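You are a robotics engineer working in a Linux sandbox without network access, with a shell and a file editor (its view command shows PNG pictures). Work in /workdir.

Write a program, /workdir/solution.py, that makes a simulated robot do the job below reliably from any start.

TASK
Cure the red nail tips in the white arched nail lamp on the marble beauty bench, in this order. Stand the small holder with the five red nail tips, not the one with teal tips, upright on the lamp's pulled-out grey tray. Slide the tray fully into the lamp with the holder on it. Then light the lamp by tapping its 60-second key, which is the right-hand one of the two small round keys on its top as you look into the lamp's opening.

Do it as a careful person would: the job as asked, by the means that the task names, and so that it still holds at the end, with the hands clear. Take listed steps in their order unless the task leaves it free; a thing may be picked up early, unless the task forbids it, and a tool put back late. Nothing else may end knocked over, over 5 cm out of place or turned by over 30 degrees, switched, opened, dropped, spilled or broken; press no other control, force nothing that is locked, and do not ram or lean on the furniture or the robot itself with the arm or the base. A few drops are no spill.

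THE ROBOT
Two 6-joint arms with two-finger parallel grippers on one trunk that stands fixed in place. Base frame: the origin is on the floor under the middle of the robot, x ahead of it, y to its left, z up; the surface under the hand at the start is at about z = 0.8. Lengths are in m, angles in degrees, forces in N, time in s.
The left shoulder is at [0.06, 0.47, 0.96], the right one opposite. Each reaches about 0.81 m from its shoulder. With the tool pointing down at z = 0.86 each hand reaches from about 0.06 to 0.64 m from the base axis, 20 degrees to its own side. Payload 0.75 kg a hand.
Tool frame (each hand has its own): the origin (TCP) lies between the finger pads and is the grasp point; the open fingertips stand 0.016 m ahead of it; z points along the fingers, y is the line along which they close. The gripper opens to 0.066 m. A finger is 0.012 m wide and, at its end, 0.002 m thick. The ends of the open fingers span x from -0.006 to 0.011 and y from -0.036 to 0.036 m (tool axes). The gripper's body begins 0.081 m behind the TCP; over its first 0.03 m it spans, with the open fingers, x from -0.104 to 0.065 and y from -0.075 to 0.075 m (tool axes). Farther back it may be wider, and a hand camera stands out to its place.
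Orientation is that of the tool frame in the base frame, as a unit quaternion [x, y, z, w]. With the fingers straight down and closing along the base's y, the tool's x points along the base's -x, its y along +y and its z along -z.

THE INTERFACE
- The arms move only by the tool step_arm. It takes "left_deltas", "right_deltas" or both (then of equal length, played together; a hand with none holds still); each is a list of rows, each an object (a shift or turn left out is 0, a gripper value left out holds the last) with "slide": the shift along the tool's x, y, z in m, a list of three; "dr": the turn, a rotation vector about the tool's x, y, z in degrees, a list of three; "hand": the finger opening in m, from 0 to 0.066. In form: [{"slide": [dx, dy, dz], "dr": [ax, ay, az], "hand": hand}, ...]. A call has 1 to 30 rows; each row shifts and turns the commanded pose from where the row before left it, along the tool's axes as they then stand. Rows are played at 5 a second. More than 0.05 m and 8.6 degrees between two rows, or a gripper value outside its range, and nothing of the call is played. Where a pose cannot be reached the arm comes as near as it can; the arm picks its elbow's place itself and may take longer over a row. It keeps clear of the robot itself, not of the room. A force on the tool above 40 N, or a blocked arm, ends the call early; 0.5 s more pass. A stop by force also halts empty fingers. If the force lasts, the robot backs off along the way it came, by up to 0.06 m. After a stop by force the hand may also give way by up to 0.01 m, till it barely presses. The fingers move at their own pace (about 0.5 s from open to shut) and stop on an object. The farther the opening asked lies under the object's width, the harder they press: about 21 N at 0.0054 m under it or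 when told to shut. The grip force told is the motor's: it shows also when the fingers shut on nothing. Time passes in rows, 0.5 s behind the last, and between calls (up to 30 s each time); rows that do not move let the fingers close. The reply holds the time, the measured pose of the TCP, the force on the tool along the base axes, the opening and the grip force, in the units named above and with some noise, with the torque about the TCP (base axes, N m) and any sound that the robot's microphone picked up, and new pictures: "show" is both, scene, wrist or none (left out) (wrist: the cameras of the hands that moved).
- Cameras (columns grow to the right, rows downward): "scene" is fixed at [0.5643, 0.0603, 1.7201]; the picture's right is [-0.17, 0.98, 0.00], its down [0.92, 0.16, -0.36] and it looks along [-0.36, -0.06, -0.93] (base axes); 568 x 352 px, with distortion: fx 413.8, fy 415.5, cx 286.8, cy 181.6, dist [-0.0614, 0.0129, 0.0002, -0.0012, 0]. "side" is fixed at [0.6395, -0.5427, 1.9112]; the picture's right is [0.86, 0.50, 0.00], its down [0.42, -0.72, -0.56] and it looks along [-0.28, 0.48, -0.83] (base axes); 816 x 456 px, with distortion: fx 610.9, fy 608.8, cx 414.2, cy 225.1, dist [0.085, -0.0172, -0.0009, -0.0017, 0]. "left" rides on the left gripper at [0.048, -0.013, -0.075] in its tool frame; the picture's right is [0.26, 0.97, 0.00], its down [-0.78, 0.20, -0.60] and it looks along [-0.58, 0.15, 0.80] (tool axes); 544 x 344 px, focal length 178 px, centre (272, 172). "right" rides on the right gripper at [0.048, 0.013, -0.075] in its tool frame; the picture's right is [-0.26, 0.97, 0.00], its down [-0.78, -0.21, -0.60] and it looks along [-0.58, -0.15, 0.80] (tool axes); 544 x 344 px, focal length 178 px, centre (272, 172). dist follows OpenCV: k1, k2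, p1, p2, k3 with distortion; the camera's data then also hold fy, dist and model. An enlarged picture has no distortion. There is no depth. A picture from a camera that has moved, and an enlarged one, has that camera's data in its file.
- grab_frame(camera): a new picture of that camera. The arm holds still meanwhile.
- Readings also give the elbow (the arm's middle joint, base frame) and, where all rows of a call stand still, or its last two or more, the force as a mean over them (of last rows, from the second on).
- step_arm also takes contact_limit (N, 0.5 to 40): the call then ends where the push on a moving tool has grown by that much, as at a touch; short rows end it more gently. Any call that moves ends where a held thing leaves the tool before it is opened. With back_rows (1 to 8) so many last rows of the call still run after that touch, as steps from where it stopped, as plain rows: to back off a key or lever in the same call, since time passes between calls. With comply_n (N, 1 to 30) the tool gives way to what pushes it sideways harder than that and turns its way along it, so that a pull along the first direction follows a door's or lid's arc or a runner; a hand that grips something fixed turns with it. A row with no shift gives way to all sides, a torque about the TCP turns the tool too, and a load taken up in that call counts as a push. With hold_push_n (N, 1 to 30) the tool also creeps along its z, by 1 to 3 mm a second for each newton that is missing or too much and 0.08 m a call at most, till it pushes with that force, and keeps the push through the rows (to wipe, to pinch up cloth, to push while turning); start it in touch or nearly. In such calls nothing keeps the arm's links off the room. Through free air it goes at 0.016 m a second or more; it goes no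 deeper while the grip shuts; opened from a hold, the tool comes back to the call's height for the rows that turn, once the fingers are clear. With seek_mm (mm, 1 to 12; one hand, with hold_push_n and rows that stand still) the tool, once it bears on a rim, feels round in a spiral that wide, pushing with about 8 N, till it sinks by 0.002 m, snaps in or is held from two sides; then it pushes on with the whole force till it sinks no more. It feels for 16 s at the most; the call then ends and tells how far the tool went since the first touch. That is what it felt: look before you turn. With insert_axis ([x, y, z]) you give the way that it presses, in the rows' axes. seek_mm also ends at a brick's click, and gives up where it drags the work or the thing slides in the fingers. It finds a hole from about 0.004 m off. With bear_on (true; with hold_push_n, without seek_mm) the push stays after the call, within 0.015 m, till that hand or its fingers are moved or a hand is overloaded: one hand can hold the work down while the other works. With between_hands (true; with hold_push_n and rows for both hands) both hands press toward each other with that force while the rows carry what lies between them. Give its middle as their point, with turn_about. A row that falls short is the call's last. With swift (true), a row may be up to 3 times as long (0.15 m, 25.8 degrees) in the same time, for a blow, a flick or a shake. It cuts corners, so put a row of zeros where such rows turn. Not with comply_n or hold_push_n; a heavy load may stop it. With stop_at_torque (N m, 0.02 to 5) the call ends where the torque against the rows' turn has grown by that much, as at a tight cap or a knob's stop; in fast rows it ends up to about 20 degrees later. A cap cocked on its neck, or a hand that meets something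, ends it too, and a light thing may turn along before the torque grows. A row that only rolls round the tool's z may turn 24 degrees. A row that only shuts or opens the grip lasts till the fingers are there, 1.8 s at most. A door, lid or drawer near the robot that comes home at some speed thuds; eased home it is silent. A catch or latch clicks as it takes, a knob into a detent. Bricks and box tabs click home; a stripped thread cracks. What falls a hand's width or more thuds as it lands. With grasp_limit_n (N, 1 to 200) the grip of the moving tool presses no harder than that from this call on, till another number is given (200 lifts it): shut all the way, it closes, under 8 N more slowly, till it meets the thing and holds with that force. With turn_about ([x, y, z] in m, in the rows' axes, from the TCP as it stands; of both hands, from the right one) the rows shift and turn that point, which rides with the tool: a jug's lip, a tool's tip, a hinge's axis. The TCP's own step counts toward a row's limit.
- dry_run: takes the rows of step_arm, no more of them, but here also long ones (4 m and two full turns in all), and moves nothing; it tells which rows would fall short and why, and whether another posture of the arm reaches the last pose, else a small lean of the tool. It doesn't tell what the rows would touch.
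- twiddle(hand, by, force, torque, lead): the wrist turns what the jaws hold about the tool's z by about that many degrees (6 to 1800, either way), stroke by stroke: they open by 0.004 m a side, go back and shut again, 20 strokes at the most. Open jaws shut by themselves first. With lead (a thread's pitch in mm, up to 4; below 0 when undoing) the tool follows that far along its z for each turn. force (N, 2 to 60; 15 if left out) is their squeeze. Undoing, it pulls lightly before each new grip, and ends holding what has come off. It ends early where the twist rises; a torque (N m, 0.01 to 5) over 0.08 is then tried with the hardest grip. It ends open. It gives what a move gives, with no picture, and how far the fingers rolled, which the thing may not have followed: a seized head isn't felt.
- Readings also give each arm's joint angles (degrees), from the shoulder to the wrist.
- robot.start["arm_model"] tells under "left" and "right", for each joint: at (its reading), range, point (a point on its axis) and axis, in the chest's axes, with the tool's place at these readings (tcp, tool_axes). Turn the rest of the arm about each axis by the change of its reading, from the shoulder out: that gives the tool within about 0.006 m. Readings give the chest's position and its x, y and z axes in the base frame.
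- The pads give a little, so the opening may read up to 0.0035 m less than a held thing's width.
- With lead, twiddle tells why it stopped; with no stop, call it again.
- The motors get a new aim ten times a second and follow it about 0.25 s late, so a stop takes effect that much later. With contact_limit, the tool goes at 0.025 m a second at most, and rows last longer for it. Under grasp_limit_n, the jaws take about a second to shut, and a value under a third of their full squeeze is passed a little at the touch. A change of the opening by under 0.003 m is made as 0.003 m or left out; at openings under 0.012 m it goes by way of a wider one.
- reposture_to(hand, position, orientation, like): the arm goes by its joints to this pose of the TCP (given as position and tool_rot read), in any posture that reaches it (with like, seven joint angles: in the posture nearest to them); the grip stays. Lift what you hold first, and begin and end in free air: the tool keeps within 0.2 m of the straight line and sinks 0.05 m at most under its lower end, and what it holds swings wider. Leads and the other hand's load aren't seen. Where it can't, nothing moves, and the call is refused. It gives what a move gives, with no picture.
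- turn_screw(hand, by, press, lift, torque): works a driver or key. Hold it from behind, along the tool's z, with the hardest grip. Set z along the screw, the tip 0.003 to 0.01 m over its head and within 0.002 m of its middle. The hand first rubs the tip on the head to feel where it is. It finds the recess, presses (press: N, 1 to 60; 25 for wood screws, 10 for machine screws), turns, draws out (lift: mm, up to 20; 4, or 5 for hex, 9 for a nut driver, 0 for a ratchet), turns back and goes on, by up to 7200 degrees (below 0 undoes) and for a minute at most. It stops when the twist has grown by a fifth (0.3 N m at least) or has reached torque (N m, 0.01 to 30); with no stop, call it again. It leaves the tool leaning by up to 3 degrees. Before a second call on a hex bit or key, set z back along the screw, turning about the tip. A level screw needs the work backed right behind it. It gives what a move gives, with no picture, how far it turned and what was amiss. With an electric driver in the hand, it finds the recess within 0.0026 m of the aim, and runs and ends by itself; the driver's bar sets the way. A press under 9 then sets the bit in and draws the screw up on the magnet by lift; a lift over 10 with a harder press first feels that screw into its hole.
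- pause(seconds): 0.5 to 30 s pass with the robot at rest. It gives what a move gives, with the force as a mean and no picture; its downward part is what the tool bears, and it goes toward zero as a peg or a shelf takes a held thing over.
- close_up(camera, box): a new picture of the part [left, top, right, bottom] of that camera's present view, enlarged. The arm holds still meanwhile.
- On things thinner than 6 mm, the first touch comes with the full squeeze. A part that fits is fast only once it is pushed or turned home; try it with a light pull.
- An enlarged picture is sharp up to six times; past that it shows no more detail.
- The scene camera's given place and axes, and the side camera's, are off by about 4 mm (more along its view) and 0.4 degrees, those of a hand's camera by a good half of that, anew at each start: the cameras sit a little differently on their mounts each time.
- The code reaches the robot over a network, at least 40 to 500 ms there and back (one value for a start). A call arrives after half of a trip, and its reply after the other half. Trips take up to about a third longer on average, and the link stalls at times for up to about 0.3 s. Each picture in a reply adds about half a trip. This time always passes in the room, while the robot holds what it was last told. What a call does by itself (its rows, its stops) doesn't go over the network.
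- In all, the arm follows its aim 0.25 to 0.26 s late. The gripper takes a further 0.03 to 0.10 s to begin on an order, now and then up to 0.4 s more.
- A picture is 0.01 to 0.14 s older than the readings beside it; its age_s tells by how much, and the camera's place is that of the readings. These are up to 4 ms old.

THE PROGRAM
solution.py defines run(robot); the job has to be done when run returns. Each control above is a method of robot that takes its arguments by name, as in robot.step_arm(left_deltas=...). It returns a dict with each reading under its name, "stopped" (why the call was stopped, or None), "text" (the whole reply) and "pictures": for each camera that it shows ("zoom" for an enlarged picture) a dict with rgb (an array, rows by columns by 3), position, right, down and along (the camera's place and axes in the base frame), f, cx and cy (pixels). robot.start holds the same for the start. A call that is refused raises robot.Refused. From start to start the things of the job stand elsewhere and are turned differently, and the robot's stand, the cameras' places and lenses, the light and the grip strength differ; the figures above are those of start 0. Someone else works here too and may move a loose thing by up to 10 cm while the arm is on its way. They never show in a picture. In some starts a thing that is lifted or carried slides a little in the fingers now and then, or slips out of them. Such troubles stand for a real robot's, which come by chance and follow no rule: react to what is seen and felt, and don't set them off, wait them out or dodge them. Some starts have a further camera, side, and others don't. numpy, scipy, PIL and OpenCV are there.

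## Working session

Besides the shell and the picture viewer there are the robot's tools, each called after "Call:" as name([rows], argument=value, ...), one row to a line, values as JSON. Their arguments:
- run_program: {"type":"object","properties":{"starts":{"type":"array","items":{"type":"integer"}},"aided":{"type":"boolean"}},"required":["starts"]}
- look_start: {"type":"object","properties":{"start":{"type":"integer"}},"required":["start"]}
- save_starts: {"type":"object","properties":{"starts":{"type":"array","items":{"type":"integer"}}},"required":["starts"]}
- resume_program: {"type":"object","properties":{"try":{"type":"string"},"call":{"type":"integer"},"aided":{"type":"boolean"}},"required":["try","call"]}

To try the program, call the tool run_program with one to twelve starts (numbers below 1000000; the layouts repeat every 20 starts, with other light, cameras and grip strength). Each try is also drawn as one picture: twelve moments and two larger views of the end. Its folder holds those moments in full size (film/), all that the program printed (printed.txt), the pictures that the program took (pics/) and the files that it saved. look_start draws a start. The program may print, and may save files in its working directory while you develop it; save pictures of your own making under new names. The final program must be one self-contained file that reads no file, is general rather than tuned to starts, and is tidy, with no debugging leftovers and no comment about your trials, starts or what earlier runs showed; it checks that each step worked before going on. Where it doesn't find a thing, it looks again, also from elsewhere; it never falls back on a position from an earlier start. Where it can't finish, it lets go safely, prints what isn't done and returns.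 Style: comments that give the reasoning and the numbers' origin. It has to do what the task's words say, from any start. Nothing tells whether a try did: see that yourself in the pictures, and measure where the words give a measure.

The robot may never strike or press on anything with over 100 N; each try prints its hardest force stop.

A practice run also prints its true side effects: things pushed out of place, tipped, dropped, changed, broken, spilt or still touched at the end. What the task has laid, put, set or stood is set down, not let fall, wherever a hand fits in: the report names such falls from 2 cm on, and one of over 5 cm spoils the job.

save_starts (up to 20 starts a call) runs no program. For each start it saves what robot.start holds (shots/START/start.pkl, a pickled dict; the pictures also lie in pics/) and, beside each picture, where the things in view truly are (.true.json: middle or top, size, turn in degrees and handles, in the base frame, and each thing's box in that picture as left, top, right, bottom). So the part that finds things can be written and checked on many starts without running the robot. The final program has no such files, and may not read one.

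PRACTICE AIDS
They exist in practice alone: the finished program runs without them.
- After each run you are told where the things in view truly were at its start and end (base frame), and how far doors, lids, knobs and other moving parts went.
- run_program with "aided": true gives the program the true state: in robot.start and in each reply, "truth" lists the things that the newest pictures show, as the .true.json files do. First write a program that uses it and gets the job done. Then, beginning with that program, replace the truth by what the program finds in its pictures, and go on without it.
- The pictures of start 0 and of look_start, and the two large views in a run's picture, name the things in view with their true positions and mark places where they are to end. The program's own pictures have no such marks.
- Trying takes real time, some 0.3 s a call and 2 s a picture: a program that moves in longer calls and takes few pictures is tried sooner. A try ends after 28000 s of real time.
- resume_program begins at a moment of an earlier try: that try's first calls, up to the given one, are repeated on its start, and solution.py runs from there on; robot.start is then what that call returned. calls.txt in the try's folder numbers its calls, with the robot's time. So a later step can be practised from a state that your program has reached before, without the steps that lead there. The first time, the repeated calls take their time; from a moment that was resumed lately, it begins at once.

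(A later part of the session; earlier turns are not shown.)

View /tmp/end019.png

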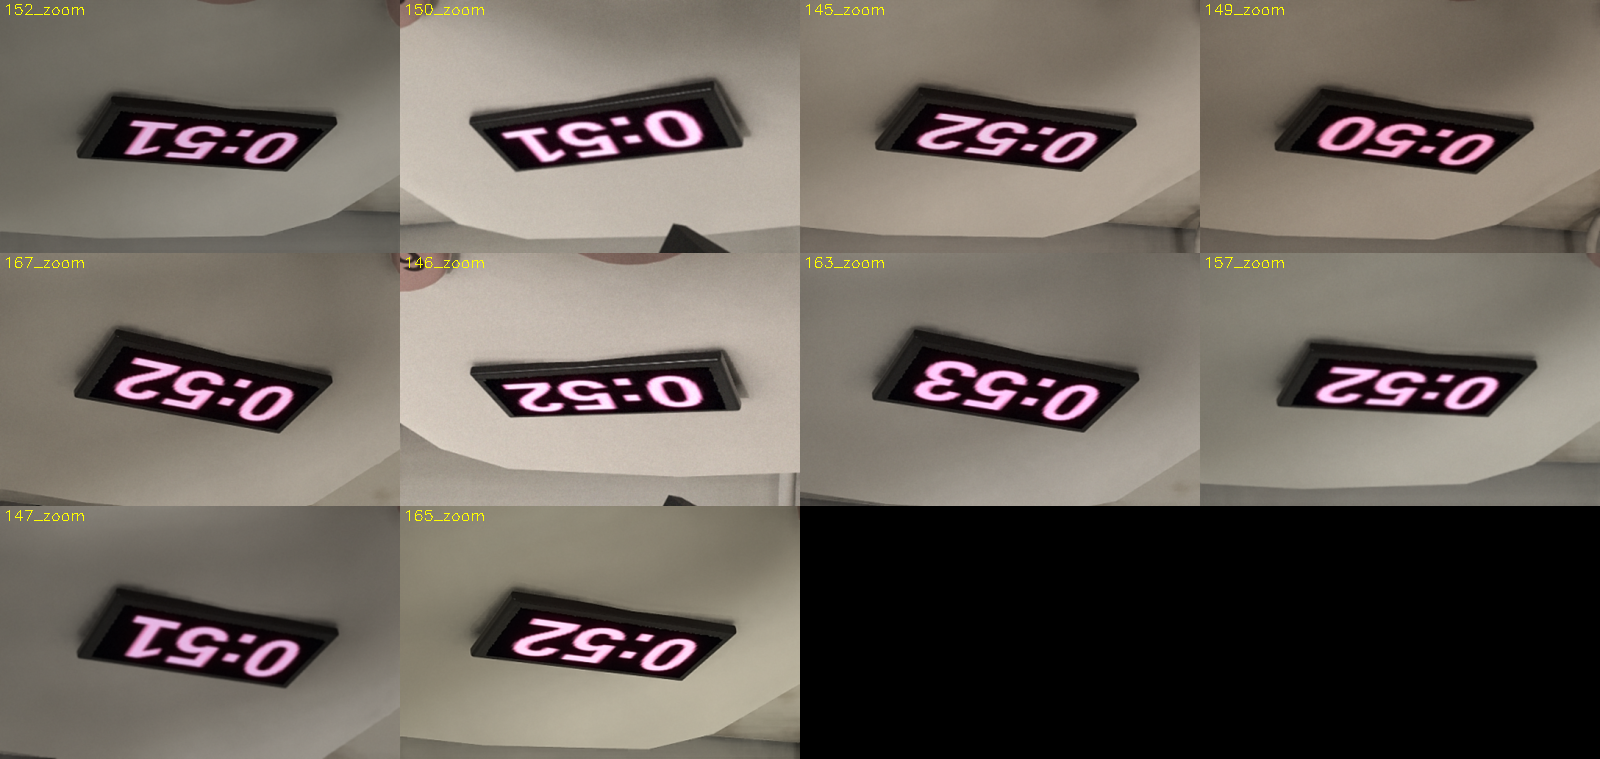

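View /workdir/runs/019_start73109/film.png

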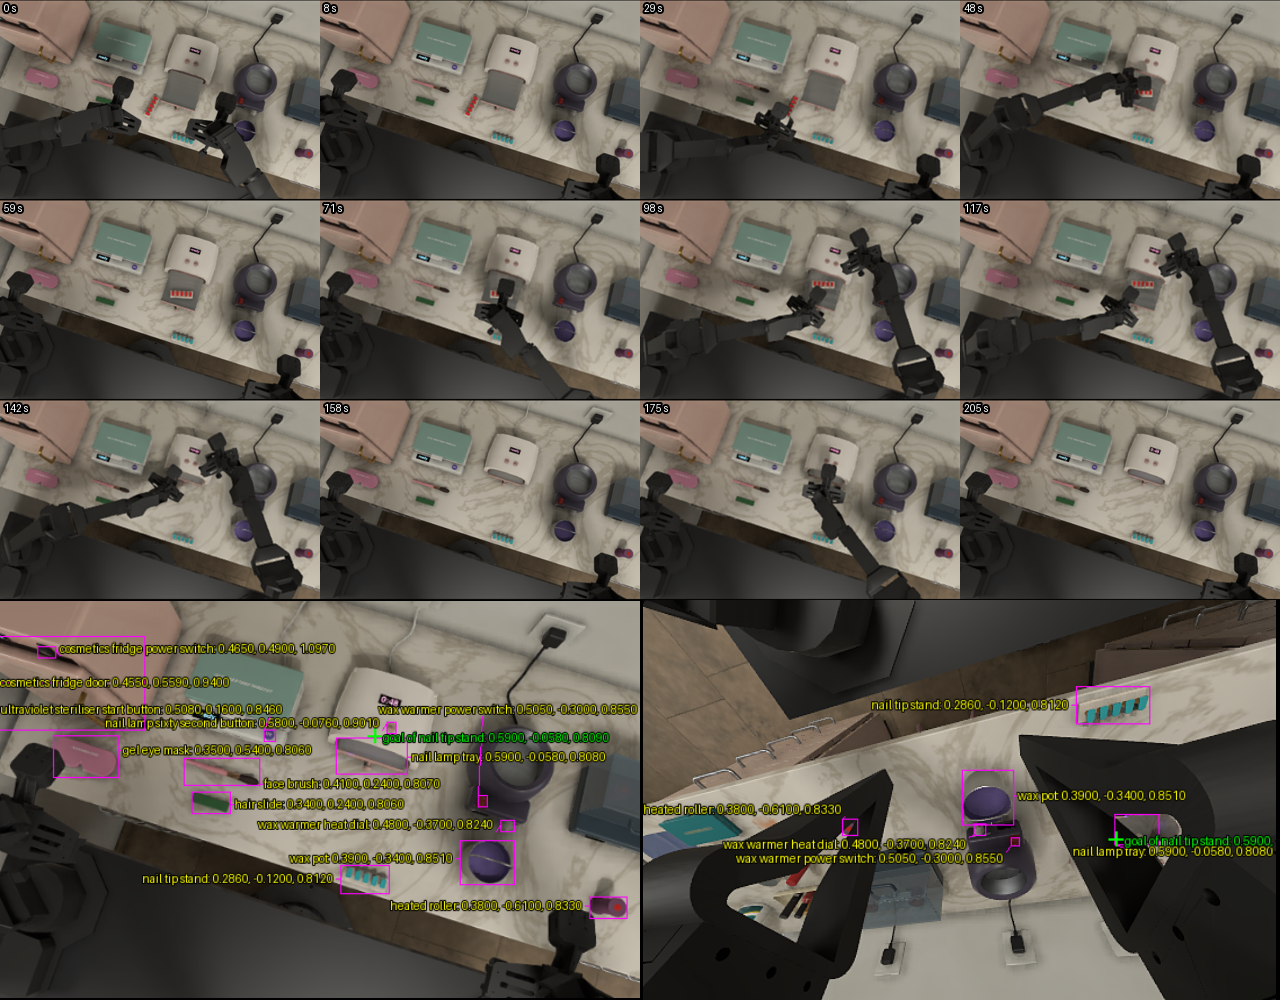

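```bash
cd /workdir && for s in 73109 125512 209917; do echo "== $s"; ls runs/019_start$s/pics/*.png | sed 's/.*\///; s/.png//' | tr '\n' ' '; echo; done; grep -n "^def \|^class \|    def " solution.py
```

```text
== 73109
000_left 000_right 000_scene 000_side 003_scene 004_zoom 005_zoom 006_scene 007_zoom 008_scene 009_zoom 013_left 015_left 018_left 023_left 025_left 029_left 033_left 036_left 038_left 041_left 043_left 051_scene 052_zoom 053_zoom 054_scene 055_zoom 056_scene 057_zoom 061_right 063_right 066_right 072_left 090_left 091_zoom 121_scene 122_zoom 123_zoom 124_scene 125_zoom 126_scene 127_zoom 128_zoom 129_side 130_zoom 131_zoom 135_right 136_zoom 140_right 154_right 155_zoom 157_zoom 
== 125512
000_left 000_right 000_scene 000_side 003_scene 004_zoom 005_zoom 006_scene 007_zoom 008_scene 009_zoom 013_left 015_left 018_left 023_left 025_left 028_left 033_left 035_left 038_left 040_left 042_left 050_scene 051_zoom 052_zoom 053_scene 054_zoom 055_scene 056_zoom 060_right 062_right 065_right 071_left 089_left 090_zoom 116_scene 117_zoom 118_zoom 119_scene 120_zoom 121_scene 122_zoom 123_zoom 124_zoom 125_side 126_zoom 127_zoom 131_right 132_zoom 136_right 149_right 150_zoom 152_zoom 
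== 209917
000_left 000_right 000_scene 000_side 003_scene 004_zoom 005_zoom 006_scene 007_zoom 008_scene 009_zoom 013_left 015_left 018_left 023_left 025_left 029_left 035_left 037_left 040_left 042_left 044_left 052_scene 053_zoom 054_zoom 055_scene 056_zoom 057_scene 058_zoom 062_right 064_right 067_right 071_right 086_right 087_zoom 113_scene 114_zoom 115_zoom 116_scene 117_zoom 118_scene 119_zoom 120_zoom 121_side 122_zoom 123_zoom 124_zoom 128_left 129_zoom 133_left 147_left 148_zoom 150_zoom 
24:class Trouble(Exception):
30:def pose(shift=(0, 0, 0), turn=(0, 0, 0)):
38:def nudge(six):
42:def apply(matrix, points):
46:def raised(matrix, height):
50:def difference(start, end):
56:def line(start, end, step=0.02, turn=5 * DEG):
67:def heading_of(matrix):
71:def lean_of(matrix):
79:def ring(radius):
84:def prism(outline, bottom, top):
88:def corners(block):
92:def lattice(block, step):
146:def hand_pose(fingertip, heading, tilt):
152:def finger(side, opening, sections=FINGER):
157:def hand_points(opening):
164:def clearance(points, obstacles):
185:def trusted(fit, least=GOOD):
189:def spread(*deviations):
193:class View:
196:    def __init__(self, picture):
224:    def project(self, points):
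238:    def paint(self, bodies):
246:    def hide(self, bodies):
251:    def sample(self, image, points):
256:    def search(self, camera, thing):
284:    def cover(self, thing, place):
290:    def in_view(self, at):
295:    def outline(self, groups, places):
325:    def edges(self, outline, at):
345:    def best_shift(self, groups, places, roam):
357:    def fit(self, groups, place, values, covariance, roam=0):
369:        def places(unknowns):
372:        def seen_points(unknowns):
376:        def pixels(unknowns):
405:    def fit_thing(self, camera, thing, guess, doubt, roam=0):
407:        def place(values):
432:class Arm:
435:    def __init__(self, robot, name):
463:    def forward(self, joints):
475:    def inverse(self, tool, joints):
486:    def true_pose(self, joints, calibration):
491:    def tool(self):
494:    def joints_for(self, tool, near=None):
509:    def strain(self, tool):
523:    def within_reach(self, tool):
531:    def note(self, reply):
541:    def lead(self, joints, backward):
544:    def lead_scale(self, joints):
551:    def jump(self, order):
563:    def play(self, rows, **options):
574:    def rows(self, poses):
584:    def move(self, *goals, step=0.02, pushing=False, **options):
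626:    def go(self, *goals, **options):
630:    def miss(self, goal):
634:    def settle(self, goal, across, upward=0.003, **options):
647:    def grip(self, opening):
650:    def park(self):
662:    def camera(self):
665:    def look(self):
672:    def without_fingers(self, view):
676:    def find_mount(self, views):
690:        def sharpness(shift_mm):
705:    def learn(self, view, joints, lamp, tray, roam):
710:        def place(values):
757:def cheapest(plans, complaint):
764:def crowding(room, enough):
769:def apart(first, second):
773:def upright(thing, place):
779:def stood(thing, place, camera, height):
785:def changed_area(before, after):
797:class Job:
798:    def __init__(self, robot):
808:    def tray(self):
812:    def closed(self):
819:    def park(self):
823:    def fixed_views(self):
829:    def all_views(self):
840:    def close_up(self, name, view, camera, points):
850:    def over_tray(self, holder):
854:    def edges(self, holder=None):
861:    def standing(self, thing, place, camera):
867:    def leaning(self, holder, camera):
876:    def find(self, thing, name, view, camera):
897:    def look_for(self, thing, views):
905:    def find_lamp(self, name, view, camera):
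922:    def survey(self):
936:    def stands_on_tray(self, holder):
948:    def calibrate(self, arm):
968:    def sight_holder(self, arm, least=GOOD):
979:    def sight_lamp(self, arm):
981:        def place(values):
997:    def lifting(self, holder):
1003:    def plan_transfer(self):
1040:    def pick_up(self, plan):
1043:        def short_by(distance):
1067:    def holds(self):
1071:    def sight_grasp(self):
1081:    def set_down(self, goal):
1100:    def load_tray(self):
1108:    def put_back(self):
1118:    def touch_pose(self, arm, spot, swing=0):
1131:    def push_pose(self, arm, y, slide, tilt):
1137:    def plan_push(self):
1163:    def press(self, arm, spot, force):
1173:    def push_tray(self, plan):
1197:    def close_tray(self):
1232:    def views_into_lamp(self, arms):
1242:    def counts_down(self, arm, view):
1250:    def tap(self, arm, key):
1266:    def light_lamp(self):
1288:    def next_step(self):
1298:    def undone(self):
1304:def run(robot):
```

```bash
cd /workdir && sed -n 1,700p solution.py | cut -c1-110 | head -c 29000
```

```text
"""Stand the red nail tips on the lamp's tray, slide the tray in, tap the 60 s key.

The fixed cameras tell roughly where things are.  The arms' own readings are some
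millimetres and degrees off, so each arm first calibrates itself by looking at the lamp,
and every step is aimed and then checked with the hand's camera.  All looking is done by
fitting the outlines of the coloured parts to the picture.

Lengths are in m.  Poses are 4 x 4 matrices in the base frame unless said otherwise.
"""
from collections import namedtuple
from itertools import chain, product

import cv2
import numpy as np
from numpy.linalg import inv, norm
from scipy.ndimage import map_coordinates
from scipy.optimize import least_squares, minimize
from scipy.spatial.transform import Rotation

DEG = np.pi / 180
BENCH = 0.8  # height of the work top, as given; the calibration takes up what it is off


class Trouble(Exception):
    """A step did not work.  The job backs off, looks again and tries anew."""


# --------------------------------------------------------------------------- poses

def pose(shift=(0, 0, 0), turn=(0, 0, 0)):
    """The pose with this origin and this rotation vector (rad)."""
    matrix = np.eye(4)
    matrix[:3, :3] = cv2.Rodrigues(np.array(turn, float))[0]
    matrix[:3, 3] = shift
    return matrix


def nudge(six):
    return pose(six[:3], six[3:6])


def apply(matrix, points):
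    return np.asarray(points) @ matrix[:3, :3].T + matrix[:3, 3]


def raised(matrix, height):
    return pose((0, 0, height)) @ matrix


def difference(start, end):
    """Shift and rotation vector that lead from one pose to another, in the outer axes."""
    turn = Rotation.from_matrix(end[:3, :3] @ start[:3, :3].T).as_rotvec()
    return np.r_[end[:3, 3] - start[:3, 3], turn]


def line(start, end, step=0.02, turn=5 * DEG):
    """Evenly spaced poses on the straight way from start (left out) to end."""
    way = difference(start, end)
    count = int(max(norm(way[:3]) / step, norm(way[3:]) / turn)) + 1
    poses = []
    for part in np.arange(1, count + 1) / count:
        poses.append(pose(turn=part * way[3:]) @ start)
        poses[-1][:3, 3] = start[:3, 3] + part * way[:3]
    return poses


def heading_of(matrix):
    return np.arctan2(matrix[1, 0], matrix[0, 0])


def lean_of(matrix):
    return np.arccos(np.clip(matrix[2, 2], -1, 1))


# --------------------------------------------------------------------------- shapes
# The sizes were measured on enlarged pictures.  A part is a colour and the corners of a
# convex body; a block is two opposite corners.

def ring(radius):
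    angles = np.linspace(0, 2 * np.pi, 16, endpoint=False)
    return radius * np.c_[np.cos(angles), np.sin(angles)]


def prism(outline, bottom, top):
    return np.vstack([np.c_[outline, np.full(len(outline), z)] for z in (bottom, top)])


def corners(block):
    return np.array(list(product(*zip(*block))))


def lattice(block, step):
    """Points all through a block, at most a step apart."""
    return np.array(list(product(*(np.linspace(low, high, int((high - low) / step) + 2)
                                   for low, high in zip(*block)))))


# A holder: the origin is the middle of its underside, x runs along the row of tips.
HOLDER_WIDTH = 0.032
HOLDER_BLOCK = ((-0.048, -0.016, 0.0), (0.048, 0.016, 0.0265))
# Points that are surely in its base, even if its place is 3 mm off.
HOLDER_BASE = lattice(((-0.045, -0.013, 0.0), (0.045, 0.013, 0.008)), 0.004)
NAIL = np.vstack([ring(0.0054)[:9] + (0, 0.0063),
                  [(-0.006, -0.0058), (-0.004, -0.0078), (0.004, -0.0078), (0.006, -0.0058)]])

# The lamp: the origin is on the bench under the point between the keys, x leads into the
# opening and y to the left of one who looks into it, so the 60 s key is the one at -y.
LAMP_BLOCK = ((-0.040, -0.104, 0.0), (0.114, 0.104, 0.103))
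KEY_60 = np.array([0.0, -0.018, 0.103])
# A bare and nearly flat spot on the roof's left half, 35 mm clear of the keys.
ROOF = np.array([0.035, 0.048, 0.098])
DISPLAY_BLOCK = ((0.0403, -0.0218, 0.1002), (0.0599, 0.0218, 0.1015))

# What each thing is known by: five tips, or two keys and a display.
PARTS = {colour: [(colour, prism(NAIL + (0.0179 * k, 0), 0.0252, 0.0265)) for k in range(-2, 3)]
         for colour in ("red", "teal")}
PARTS["lamp"] = [("pink", prism(ring(0.0098) + (0, y), 0.0986, 0.1028)) for y in (-0.018, 0.018)]
PARTS["lamp"].append(("black", corners(DISPLAY_BLOCK)))

# The tray, in the lamp's axes when it is pulled out; it slides in along x.
TRAVEL = 0.115
FLOOR = 0.009
PLATE_BLOCK = ((-0.165, -0.074, 0.0), (-0.045, 0.074, FLOOR))
LIP_BLOCK = ((-0.1707, -0.074, 0.0061), (-0.1655, 0.074, 0.0173))
KNOB_BLOCK = ((-0.1915, -0.008, 0.0), (-0.1707, 0.008, 0.022))
KNOB_HEAD = np.vstack([prism(ring(0.008), -0.188, -0.183), prism(ring(0.0044), -0.1912, -0.1803)])
KNOB_STEM = prism(ring(0.0035), -0.1803, -0.1707)
PARTS["tray"] = [("pink", corners(LIP_BLOCK))] + [("pink", piece[:, [2, 0, 1]] + (0, 0, 0.014))
                                                  for piece in (KNOB_HEAD, KNOB_STEM)]
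EXTENT = {thing: np.vstack([body for _, body in parts]) for thing, parts in PARTS.items()}

# The gripper, in the tool's axes.  A finger is given by sections: z, x from, x to, thickness.
FINGER = np.array([(0.016, -0.0013, 0.0087, 0.0015), (-0.004, -0.0046, 0.015, 0.004),
                   (-0.030, -0.012, 0.024, 0.022), (-0.060, -0.020, 0.034, 0.040)])
FINGERTIP = np.array([0.0037, 0.0, 0.016])  # the middle of the shut fingers' end
HALF_TIP = 0.005
# Behind them, within the given span: the rail, the block ahead of it, the camera, the wrist.
BODY_BLOCKS = [((-0.035, -0.075, -0.111), (0.035, 0.075, -0.078)),
               ((-0.110, -0.030, -0.140), (-0.035, 0.030, -0.081)),
               ((0.035, -0.030, -0.100), (0.065, 0.030, -0.070)),
               ((-0.040, -0.040, -0.200), (0.040, 0.040, -0.111))]
GRIPPER_BODY = np.vstack([lattice(block, 0.02) for block in BODY_BLOCKS])
WIDE = 0.066


def hand_pose(fingertip, heading, tilt):
    """The tool with its fingertips at a point, tilted from straight down toward a heading."""
    turned = pose(fingertip, (0, 0, heading * DEG)) @ pose(turn=(0, np.pi - tilt * DEG, 0))
    return turned @ pose(-FINGERTIP)


def finger(side, opening, sections=FINGER):
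    return np.array([(x, side * (opening / 2 + y), z) for z, left, right, thick in sections
                     for x in (left, (left + right) / 2, right) for y in (0, thick)])


def hand_points(opening):
    """Points all over the gripper, for judging how near it comes to things."""
    depths = np.linspace(FINGER[-1, 0], FINGER[0, 0], 20)
    sections = np.transpose([np.interp(depths, FINGER[::-1, 0], row) for row in FINGER[::-1].T])
    return np.vstack([GRIPPER_BODY] + [finger(side, opening, sections) for side in (-1, 1)])


def clearance(points, obstacles):
    """The least distance of the points from any (pose, block); below 0 if one is inside."""
    least = np.inf
    for place, (low, high) in obstacles:
        local = apply(inv(place), points)
        beyond = np.maximum(low - local, local - high)
        distance = norm(np.maximum(beyond, 0), axis=1) + np.minimum(beyond.max(axis=1), 0)
        least = min(least, distance.min())
    return least


# --------------------------------------------------------------------------- seeing

# values and covariance: what was fitted; seen: the share of the outline that is in view;
# matched: the share of that which lies on an edge of the right colour.
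Fit = namedtuple("Fit", "values covariance seen matched")
Outline = namedtuple("Outline", "points normals owners colours seen")
# A right fit matches over 0.8 of its outline; a holder the wrong way round, about 0.6.
GOOD = 0.72


def trusted(fit, least=GOOD):
    return fit.seen > 0.4 and fit.matched > least


def spread(*deviations):
    return np.diag(np.hstack(deviations) ** 2)


class View:
    """One picture, split into the colours that matter."""

    def __init__(self, picture):
        self.picture = picture
        self.pose = pose(picture["position"])
        axes = np.transpose([picture[name] for name in ("right", "down", "along")])
        self.pose[:3, :3] = Rotation.from_matrix(axes).as_matrix()
        self.rgb = rgb = cv2.GaussianBlur(picture["rgb"].astype(np.float32), (0, 0), 0.8)
        self.size = np.array(rgb.shape[1::-1])
        light = rgb.max(axis=2)
        self.light = light = light / max(np.percentile(light, 80), 1)
        # This mix of logarithms is blind to shade and to the marble's brown veins, and its
        # median over the bright parts is the camera's colour cast.  It is about 0.15 on the
        # lamp's pink parts, over 1 on red tips and near -1 on teal ones.
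        mix, bright = np.float32([1, -1.7, 0.7]), light >= min(0.75, light.max())
        tint = np.log(rgb + 10) @ mix
        self.tint = tint = tint - np.median(tint[bright])
        red = (tint > 0.6) & (rgb[..., 0] > 1.5 * rgb[..., 2])
        near_red = cv2.dilate(red.astype(np.uint8), np.ones((7, 7))) > 0
        teal = (tint < -0.4) & (light > 0.2) & (rgb[..., 2] > 1.3 * rgb[..., 0])
        self.masks = {"red": red, "teal": teal, "pink": (tint > 0.075) & (light > 0.2) & ~near_red,
                      "black": (light < 0.35) | (tint > 0.3),
                      "lamp": (tint > 0.06) & (light > 0.2)}  # its keys and its lettering
        # A mask swells into shade and shrinks from glare.  The same mix without the logarithm
        # does not: it falls fastest at the true edge.
        white = np.median(rgb[bright], axis=0) + 1
        chroma = rgb / white @ mix
        self.amounts = {"red": chroma, "teal": -chroma, "pink": chroma, "black": -light}
        self.hidden, self.screens = np.zeros(light.shape, bool), []

    def project(self, points):
        """Pixel indices (column, row) of points that are given in the camera's axes."""
        lens = self.picture
        depth = np.maximum(points[..., 2], 0.005)
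        x, y = points[..., 0] / depth, points[..., 1] / depth
        if "dist" in lens:
            k1, k2, p1, p2, k3 = lens["dist"]
            r2 = np.minimum(x * x + y * y, 2.0)
            grow = 1 + r2 * (k1 + r2 * (k2 + r2 * k3))
            x, y = (x * grow + 2 * p1 * x * y + p2 * (r2 + 2 * x * x),
                    y * grow + 2 * p2 * x * y + p1 * (r2 + 2 * y * y))
        return np.stack([lens["cx"] + lens["f"] * x,
                         lens["cy"] + lens.get("fy", lens["f"]) * y], axis=-1) - 0.5

    def paint(self, bodies):
        """The mask that convex bodies (camera's axes) cover."""
        mask = np.zeros(self.hidden.shape, np.uint8)
        for body in bodies:
            eighths = np.round(8 * np.clip(self.project(body), -4000, 4000)).astype(np.int32)
            cv2.fillConvexPoly(mask, cv2.convexHull(eighths), 1, shift=3)
        return mask

    def hide(self, bodies):
        """Leave out what lies behind these bodies, with a margin of three pixels."""
        self.screens += bodies
        self.hidden = cv2.dilate(self.paint(self.screens), np.ones((7, 7))) > 0

    def sample(self, image, points):
        """The image's values at a grid of points (camera's axes)."""
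        at = self.project(points).astype(np.float32)
        return cv2.remap(image.astype(np.float32), at[..., 0], at[..., 1], cv2.INTER_LINEAR)

    def search(self, camera, thing):
        """The likeliest places for a thing that stands on the bench, the best first.

        Its mask is seen from straight above, in the plane of its parts' tops, and compared
        with their plan at every heading."""
        parts, cell, half = PARTS[thing], 0.002, 36
        height = BENCH + EXTENT[thing][:, 2].max()
        x, y = np.meshgrid(np.arange(0.05, 0.85, cell), np.arange(-0.6, 0.6, cell))
        above = self.sample(self.masks[thing] & ~self.hidden,
                            apply(inv(camera), np.dstack([x, y, np.full_like(x, height)])))
        best, best_heading = np.zeros(x.shape), np.zeros(x.shape)
        for heading in np.arange(0, 360, 6) * DEG:
            plan = np.zeros((2 * half + 1,) * 2, np.uint8)
            for _, body in parts:
                cells = apply(pose(turn=(0, 0, heading)), body)[:, :2] / cell + half
                cv2.fillConvexPoly(plan, cv2.convexHull(np.int32(8 * cells)), 1, shift=3)
            around = cv2.dilate(plan, np.ones((11, 11))) - plan
            kernel = plan / plan.sum() - around / around.sum()
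            score = cv2.filter2D(above, -1, kernel, borderType=cv2.BORDER_CONSTANT)
            best_heading[score > best] = heading
            best = np.maximum(best, score)
        places = []
        while len(places) < 4 and best.max() > 0.2:
            at = np.unravel_index(best.argmax(), best.shape)
            places.append(pose((x[at], y[at], BENCH), (0, 0, best_heading[at])))
            best[np.hypot(x - x[at], y - y[at]) < 0.04] = 0
        return places

    def cover(self, thing, place):
        """How well a thing's colour fills it at a pose (camera's axes), in pixels."""
        colour = PARTS[thing][0][0]
        drawn = (self.paint(apply(place, body) for _, body in PARTS[thing]) > 0) & ~self.hidden
        return np.sum(self.masks[colour][drawn] - 0.5)

    def in_view(self, at):
        inside = (at > 2).all(axis=1) & (at < self.size - 3).all(axis=1)
        inside[inside] = ~self.hidden[tuple(at[inside].round().astype(int).T[::-1])]
        return inside

    def outline(self, groups, places):
        """Points on the parts' visible outlines, two pixels apart."""
        hulls = []
        for group, (parts, place) in enumerate(zip(groups, places)):
            for colour, body in parts:
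                pixels = self.project(apply(place, body)).astype(np.float32)
                order = cv2.convexHull(pixels, returnPoints=False).ravel()
                hulls.append((group, colour, body[order], pixels[order]))
        points, normals, owners, colours, shares = [], [], [], [], []
        for group, colour, rim, pixels in hulls:
            sides = np.roll(pixels, -1, axis=0) - pixels
            run = np.r_[0, np.cumsum(norm(sides, axis=1))]
            steps = np.linspace(0, run[-1], int(np.clip(run[-1] / 2, 8, 100)), endpoint=False)
            spots = np.transpose([np.interp(steps, run, np.r_[row, row[0]]) for row in rim.T])
            along = sides[np.searchsorted(run[1:-1], steps, side="right")]
            outward = along[:, ::-1] * (1, -1) / (norm(along, axis=1, keepdims=True) + 1e-9)
            seen = apply(places[group], spots)
            at = self.project(seen)
            keep = self.in_view(at) & (seen[:, 2] > 0.01)
            shares.append(keep.mean())
            for *_, other in hulls:
                if other is not pixels:
                    keep &= [cv2.pointPolygonTest(other, tuple(spot), True) < -1 for spot in at]
            points.append(spots[keep])
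            normals.append(outward[keep])
            owners += [group] * keep.sum()
            colours += [colour] * keep.sum()
        return Outline(np.vstack(points), np.vstack(normals), np.array(owners, int),
                       np.array(colours, str), np.mean(shares))

    def edges(self, outline, at):
        """How many pixels along each normal the colour ends (the nearest such place), or NaN."""
        steps = np.arange(-16.0, 16.1, 0.5)
        probes = at[:, None] + steps[:, None] * outline.normals[:, None]
        inside, amount = np.zeros((2, *probes.shape[:2]))
        for colour in set(outline.colours):
            mine = outline.colours == colour
            for profile, image in ((inside, self.masks[colour]), (amount, self.amounts[colour])):
                profile[mine] = map_coordinates(image, probes[mine].T[::-1], float, order=1,
                                                mode="nearest").T
        between = steps[:-1] + 0.25
        ends = (inside[:, :-1] > 0.5) & (inside[:, 1:] <= 0.5)
        offsets = between[np.where(ends, abs(between), np.inf).argmin(axis=1)]
        fall = np.maximum(-np.diff(amount), 0) ** 2 + 1e-12
        for _ in range(2):
            weights = fall * np.exp(-0.5 * ((between - offsets[:, None]) / 2) ** 2)
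            offsets = weights @ between / weights.sum(axis=1)
        found = ends.any(axis=1) & self.in_view(at + offsets[:, None] * outline.normals)
        return np.where(found, offsets, np.nan)

    def best_shift(self, groups, places, roam):
        """The shift of the whole picture, up to roam pixels, at which the parts cover most."""
        score = 0
        for colour in {colour for parts in groups for colour, _ in parts} - {"black"}:
            drawn = self.paint(apply(place, body) for parts, place in zip(groups, places)
                               for kind, body in parts if kind == colour)
            around = cv2.dilate(drawn, np.ones((9, 9))) - drawn
            found = np.where(self.hidden, 0, np.where(self.masks[colour], 1, -0.3))
            score = score + cv2.matchTemplate(np.pad(found, roam).astype(np.float32),
                                              np.float32(drawn - 0.4 * around), cv2.TM_CCORR)
        return np.array(np.unravel_index(score.argmax(), score.shape)[::-1]) - roam

    def fit(self, groups, place, values, covariance, roam=0):
        """Adjust values so that the parts' outlines fall on the picture's edges.

        groups are lists of parts, place(values) gives each group's pose in the camera's
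        axes, and values and covariance are what is believed beforehand."""
        root, count = np.linalg.cholesky(covariance), len(values)
        colours = np.array(sorted({colour for parts in groups for colour, _ in parts}))
        # The unknowns are in standard deviations.  The last ones let each colour's patches be
        # some 0.7 pixels fatter or thinner than the parts, as blur makes them.
        unknowns = np.zeros(count + len(colours))
        unit = np.eye(len(unknowns))

        def places(unknowns):
            return np.array(place(values + root @ unknowns[:count]))

        def seen_points(unknowns):
            mine = places(unknowns)[outline.owners]
            return np.einsum("nij,nj->ni", mine[:, :3, :3], outline.points) + mine[:, :3, 3]

        def pixels(unknowns):
            fatter = 0.7 * (outline.colours[:, None] == colours) @ unknowns[count:]
            return self.project(seen_points(unknowns)) + fatter[:, None] * outline.normals

        # Misses beyond a width, in standard deviations, count ever less.
        for width in [None] * (roam > 0) + [6, 3, 1.5, 1, 1]:
            outline = self.outline(groups, places(unknowns))
            if len(outline.points) < 20:
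                return Fit(values, covariance, 0, 0)
            if width is None:
                aim = pixels(unknowns) + self.best_shift(groups, places(unknowns), roam)
                unknowns = least_squares(lambda trial: np.r_[
                    (pixels(trial) - aim).ravel() / np.sqrt(len(aim)), trial], unknowns).x
                continue
            at = pixels(unknowns)
            # An edge is good to 0.7 pixels, and the shapes are good to 0.3 mm.
            noise = np.hypot(0.7, 0.0003 * self.picture["f"] / seen_points(unknowns)[:, 2])
            slopes = np.transpose([((pixels(unknowns + 0.001 * step) - at) * outline.normals)
                                   .sum(axis=1) / (0.001 * noise) for step in unit])
            for _ in range(3):
                misses = np.nan_to_num(self.edges(outline, pixels(unknowns)) / noise, nan=1e3)
                # Neighbouring points share their errors: four of them count as one.
                weights = 0.25 / (1 + (misses / width) ** 2) * (misses < 1e3)
                knowledge = unit + slopes.T * weights @ slopes
                unknowns = unknowns + np.linalg.solve(
                    knowledge, slopes.T @ (weights * misses) - unknowns)
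        return Fit(values + root @ unknowns[:count], root @ inv(knowledge)[:count, :count] @ root.T,
                   outline.seen, np.mean(np.abs(misses) < 1.6))

    def fit_thing(self, camera, thing, guess, doubt, roam=0):
        """The pose of a thing near a guess, and the fit; doubt is per axis of the thing."""
        def place(values):
            return [inv(camera) @ guess @ nudge(values)]

        fit = self.fit([PARTS[thing]], place, np.zeros(6), spread(doubt), roam)
        return guess @ nudge(fit.values), fit


# --------------------------------------------------------------------------- moving

JOINTS = [0, 1, 3, 4, 5, 6]  # of the seven that are read, the third does not move
SHOULDER, ELBOW, WRIST = 1, 2, 4

# By how much a joint's order must lead it while it turns forward (first row) or backward:
# friction and sag, measured in free moves.  The shoulder's is for a reach of 0.4 m.
LEADS = DEG * np.array([[0.15, -0.2, 0.0, 0.2, 0.3, 0.15],
                        [-0.2, -2.15, -0.9, -0.2, -0.25, -0.3]])

# What an arm's calibration holds, with the deviations to be expected: the joints' offsets,
# the arm's stand against the fixed camera, and a small rest that holds only near one look.
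OFFSETS, STAND, REST, LASTING = slice(0, 6), slice(6, 12), slice(12, 18), slice(0, 12)
CALIBRATION_DOUBT = spread(np.array([0.7, 0.7, 0.7, 2.5, 2.5, 2.5]) * DEG,
                           [0.012, 0.012, 0.008], np.array([0.2, 0.2, 1.0]) * DEG,
                           [0.0006] * 3, [0.15 * DEG] * 3)


class Arm:
    """One arm, moved in true poses: calibration and friction are allowed for in here."""

    def __init__(self, robot, name):
        self.robot, self.name = robot, name
        self.side = 1 if name == "left" else -1
        start, model = robot.start, robot.start["arm_model"][name]
        chest = pose(start["chest position"])
        self.zero = np.array(model["at"])[JOINTS] * DEG
        self.limits = np.array(model["range"])[JOINTS].T * DEG
        self.pivots = apply(chest, model["point"])[JOINTS]
        axes = np.array(model["axis"])[JOINTS]
        self.axes = axes / norm(axes, axis=1, keepdims=True)
        self.twists = np.zeros((6, 4, 4))
        self.twists[:, :3, :3] = [np.cross(np.eye(3), axis) for axis in self.axes]
        self.twists[:, :3, 3] = np.cross(self.pivots, self.axes)
        self.tool_at_zero = chest @ pose(model["tcp"])
        self.tool_at_zero[:3, :3] = Rotation.from_matrix(
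            np.transpose(model["tool_axes"])).as_matrix()

        self.calibration, self.doubt = np.zeros(18), CALIBRATION_DOUBT.copy()
        self.calibrated = self.parked = False
        self.leads, self.backward = LEADS.copy(), np.zeros(6, int)
        self.load = 0  # the further lead that a push takes
        self.note(start)
        self.order = None  # the commanded joint angles; None while they are not known
        self.told_mount = inv(self.forward(self.joints)[0]) @ View(start["pictures"][name]).pose
        self.mount = self.told_mount

    # ---- kinematics

    def forward(self, joints):
        """The tool's pose at these joint angles, and its Jacobian."""
        moved, pivots, axes = np.eye(4), [], []
        for twist, pivot, axis, angle in zip(self.twists, self.pivots, self.axes,
                                             joints - self.zero):
            pivots.append(apply(moved, pivot))
            axes.append(moved[:3, :3] @ axis)
            moved = moved @ (np.eye(4) + np.sin(angle) * twist
                             + (1 - np.cos(angle)) * twist @ twist)
        tool = moved @ self.tool_at_zero
        return tool, np.hstack([np.cross(axes, tool[:3, 3] - np.array(pivots)), axes]).T

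    def inverse(self, tool, joints):
        """The joint angles near the given ones that reach a pose, or None."""
        for _ in range(25):
            now, jacobian = self.forward(joints)
            miss = difference(now, tool)
            if np.abs(miss).max() < 1e-5:
                return joints
            step = np.linalg.solve(jacobian.T @ jacobian + 1e-5 * np.eye(6), jacobian.T @ miss)
            joints = joints + step * min(1, 0.4 / np.abs(step).max())
        return None

    def true_pose(self, joints, calibration):
        tool = self.forward(joints + calibration[OFFSETS])[0]
        return nudge(calibration[STAND]) @ tool @ nudge(calibration[REST])

    @property
    def tool(self):
        return self.true_pose(self.joints, self.calibration)

    def joints_for(self, tool, near=None):
        """The readings at which the tool truly has this pose, or None."""
        offsets = self.calibration[OFFSETS]
        bare = inv(nudge(self.calibration[STAND])) @ tool
        if near is None:
            # Elbow up and the tool down, swung to the pose's bearing and rolled to its heading.
            near = np.array([0, 30, 70, 0, 70, 0]) * DEG
            to_pose, to_zero = (p[:3, 3] - self.pivots[0] for p in (tool, self.tool_at_zero))
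            swing = np.arctan2(to_pose[1], to_pose[0]) - np.arctan2(to_zero[1], to_zero[0])
            near[0] = self.zero[0] + swing * self.axes[0, 2]
            now, jacobian = self.forward(near)
            near[5] = difference(now, tool)[3:] @ jacobian[3:, 5]
        joints = self.inverse(bare, near + offsets)
        return None if joints is None else joints - offsets

    def strain(self, tool):
        """0 for an easy pose, growing toward the arm's limits, infinite beyond them.

        The arm is straight at an elbow reading of 11 degrees and gets hard to steer well
        before that; near a wrist reading of 0 the forearm would have to spin."""
        joints = self.joints_for(tool)
        if joints is None:
            return np.inf
        room = np.minimum(joints - self.limits[0], self.limits[1] - joints).min()
        margins = np.array([joints[ELBOW] - 38 * DEG, joints[WRIST] - 14 * DEG, room - 8 * DEG])
        if margins.min() < 0:
            return np.inf
        return np.sum(np.maximum(0, 1 - margins / (25 * DEG)) ** 2)

    def within_reach(self, tool):
        """A pose to look from, drawn toward the shoulder as far as ease demands."""
        inward = (self.pivots[0] - tool[:3, 3]) * (1, 1, 0)
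        options = [pose(k * 0.01 * inward / norm(inward)) @ tool for k in range(20)]
        return next((option for option in options if self.strain(option) < 0.5), tool)

    # ---- motion

    def note(self, reply):
        """Take in a reply.  Its pose is told more finely than its joint angles."""
        self.reply = reply
        read = pose(reply[self.name + "_position"],
                    Rotation.from_quat(reply[self.name + "_tool_rot"]).as_rotvec())
        rough = np.array(reply[self.name + "_joint angles"])[JOINTS] * DEG
        fine = self.inverse(read, rough)
        self.joints = rough if fine is None else fine
        self.opening, self.force = reply[self.name + "_finger_gap"], reply[self.name + "_ft_force"]

    def lead(self, joints, backward):
        return self.leads[backward, range(6)] * self.lead_scale(joints)

    def lead_scale(self, joints):
        """The shoulder's friction grows with the lever of the hand's weight."""
        hand = apply(self.forward(joints)[0], (0, 0, -0.15))
        scale = np.ones(6)
        scale[SHOULDER] = max(norm((hand - self.pivots[0])[:2]), 0.15) / 0.4
        return scale

    def jump(self, order):
        """Go by the joints.  This is the one way to make the commanded pose known."""
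        tool = self.forward(order)[0]
        before = self.joints
        self.note(self.robot.reposture_to(
            hand=self.name, position=tool[:3, 3].tolist(),
            orientation=Rotation.from_matrix(tool[:3, :3]).as_quat().tolist(),
            like=np.insert(order / DEG, 2, 0).tolist()))
        moved = np.abs(self.joints - before) > 0.15 * DEG
        self.backward = np.where(moved, self.joints < before, self.backward)
        self.order = None if self.reply["stopped"] else order

    def play(self, rows, **options):
        """Play rows; False if the call ended early, which leaves the order unknown."""
        self.parked = False
        for first in range(0, len(rows), 30):
            self.note(self.robot.step_arm(**{self.name + "_deltas": rows[first:first + 30]},
                                          **options))
            if self.reply["stopped"] or "out of reach" in self.reply["text"]:
                self.order = None
                return False
        return True

    def rows(self, poses):
        """The rows that lead through commanded poses, the first of which is the present one."""
        rows, last = [], poses[0]
        for goal in poses[1:]:
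            for point in line(last, goal, 0.045, 8 * DEG):  # inside a row's limits
                step = difference(np.eye(4), inv(last) @ point)
                rows.append({"slide": step[:3].tolist(), "dr": (step[3:] / DEG).tolist()})
                last = point
        return rows

    def move(self, *goals, step=0.02, pushing=False, **options):
        """Go straight through true poses, each joint's order leading it against its friction.

        What the lead is off b
```

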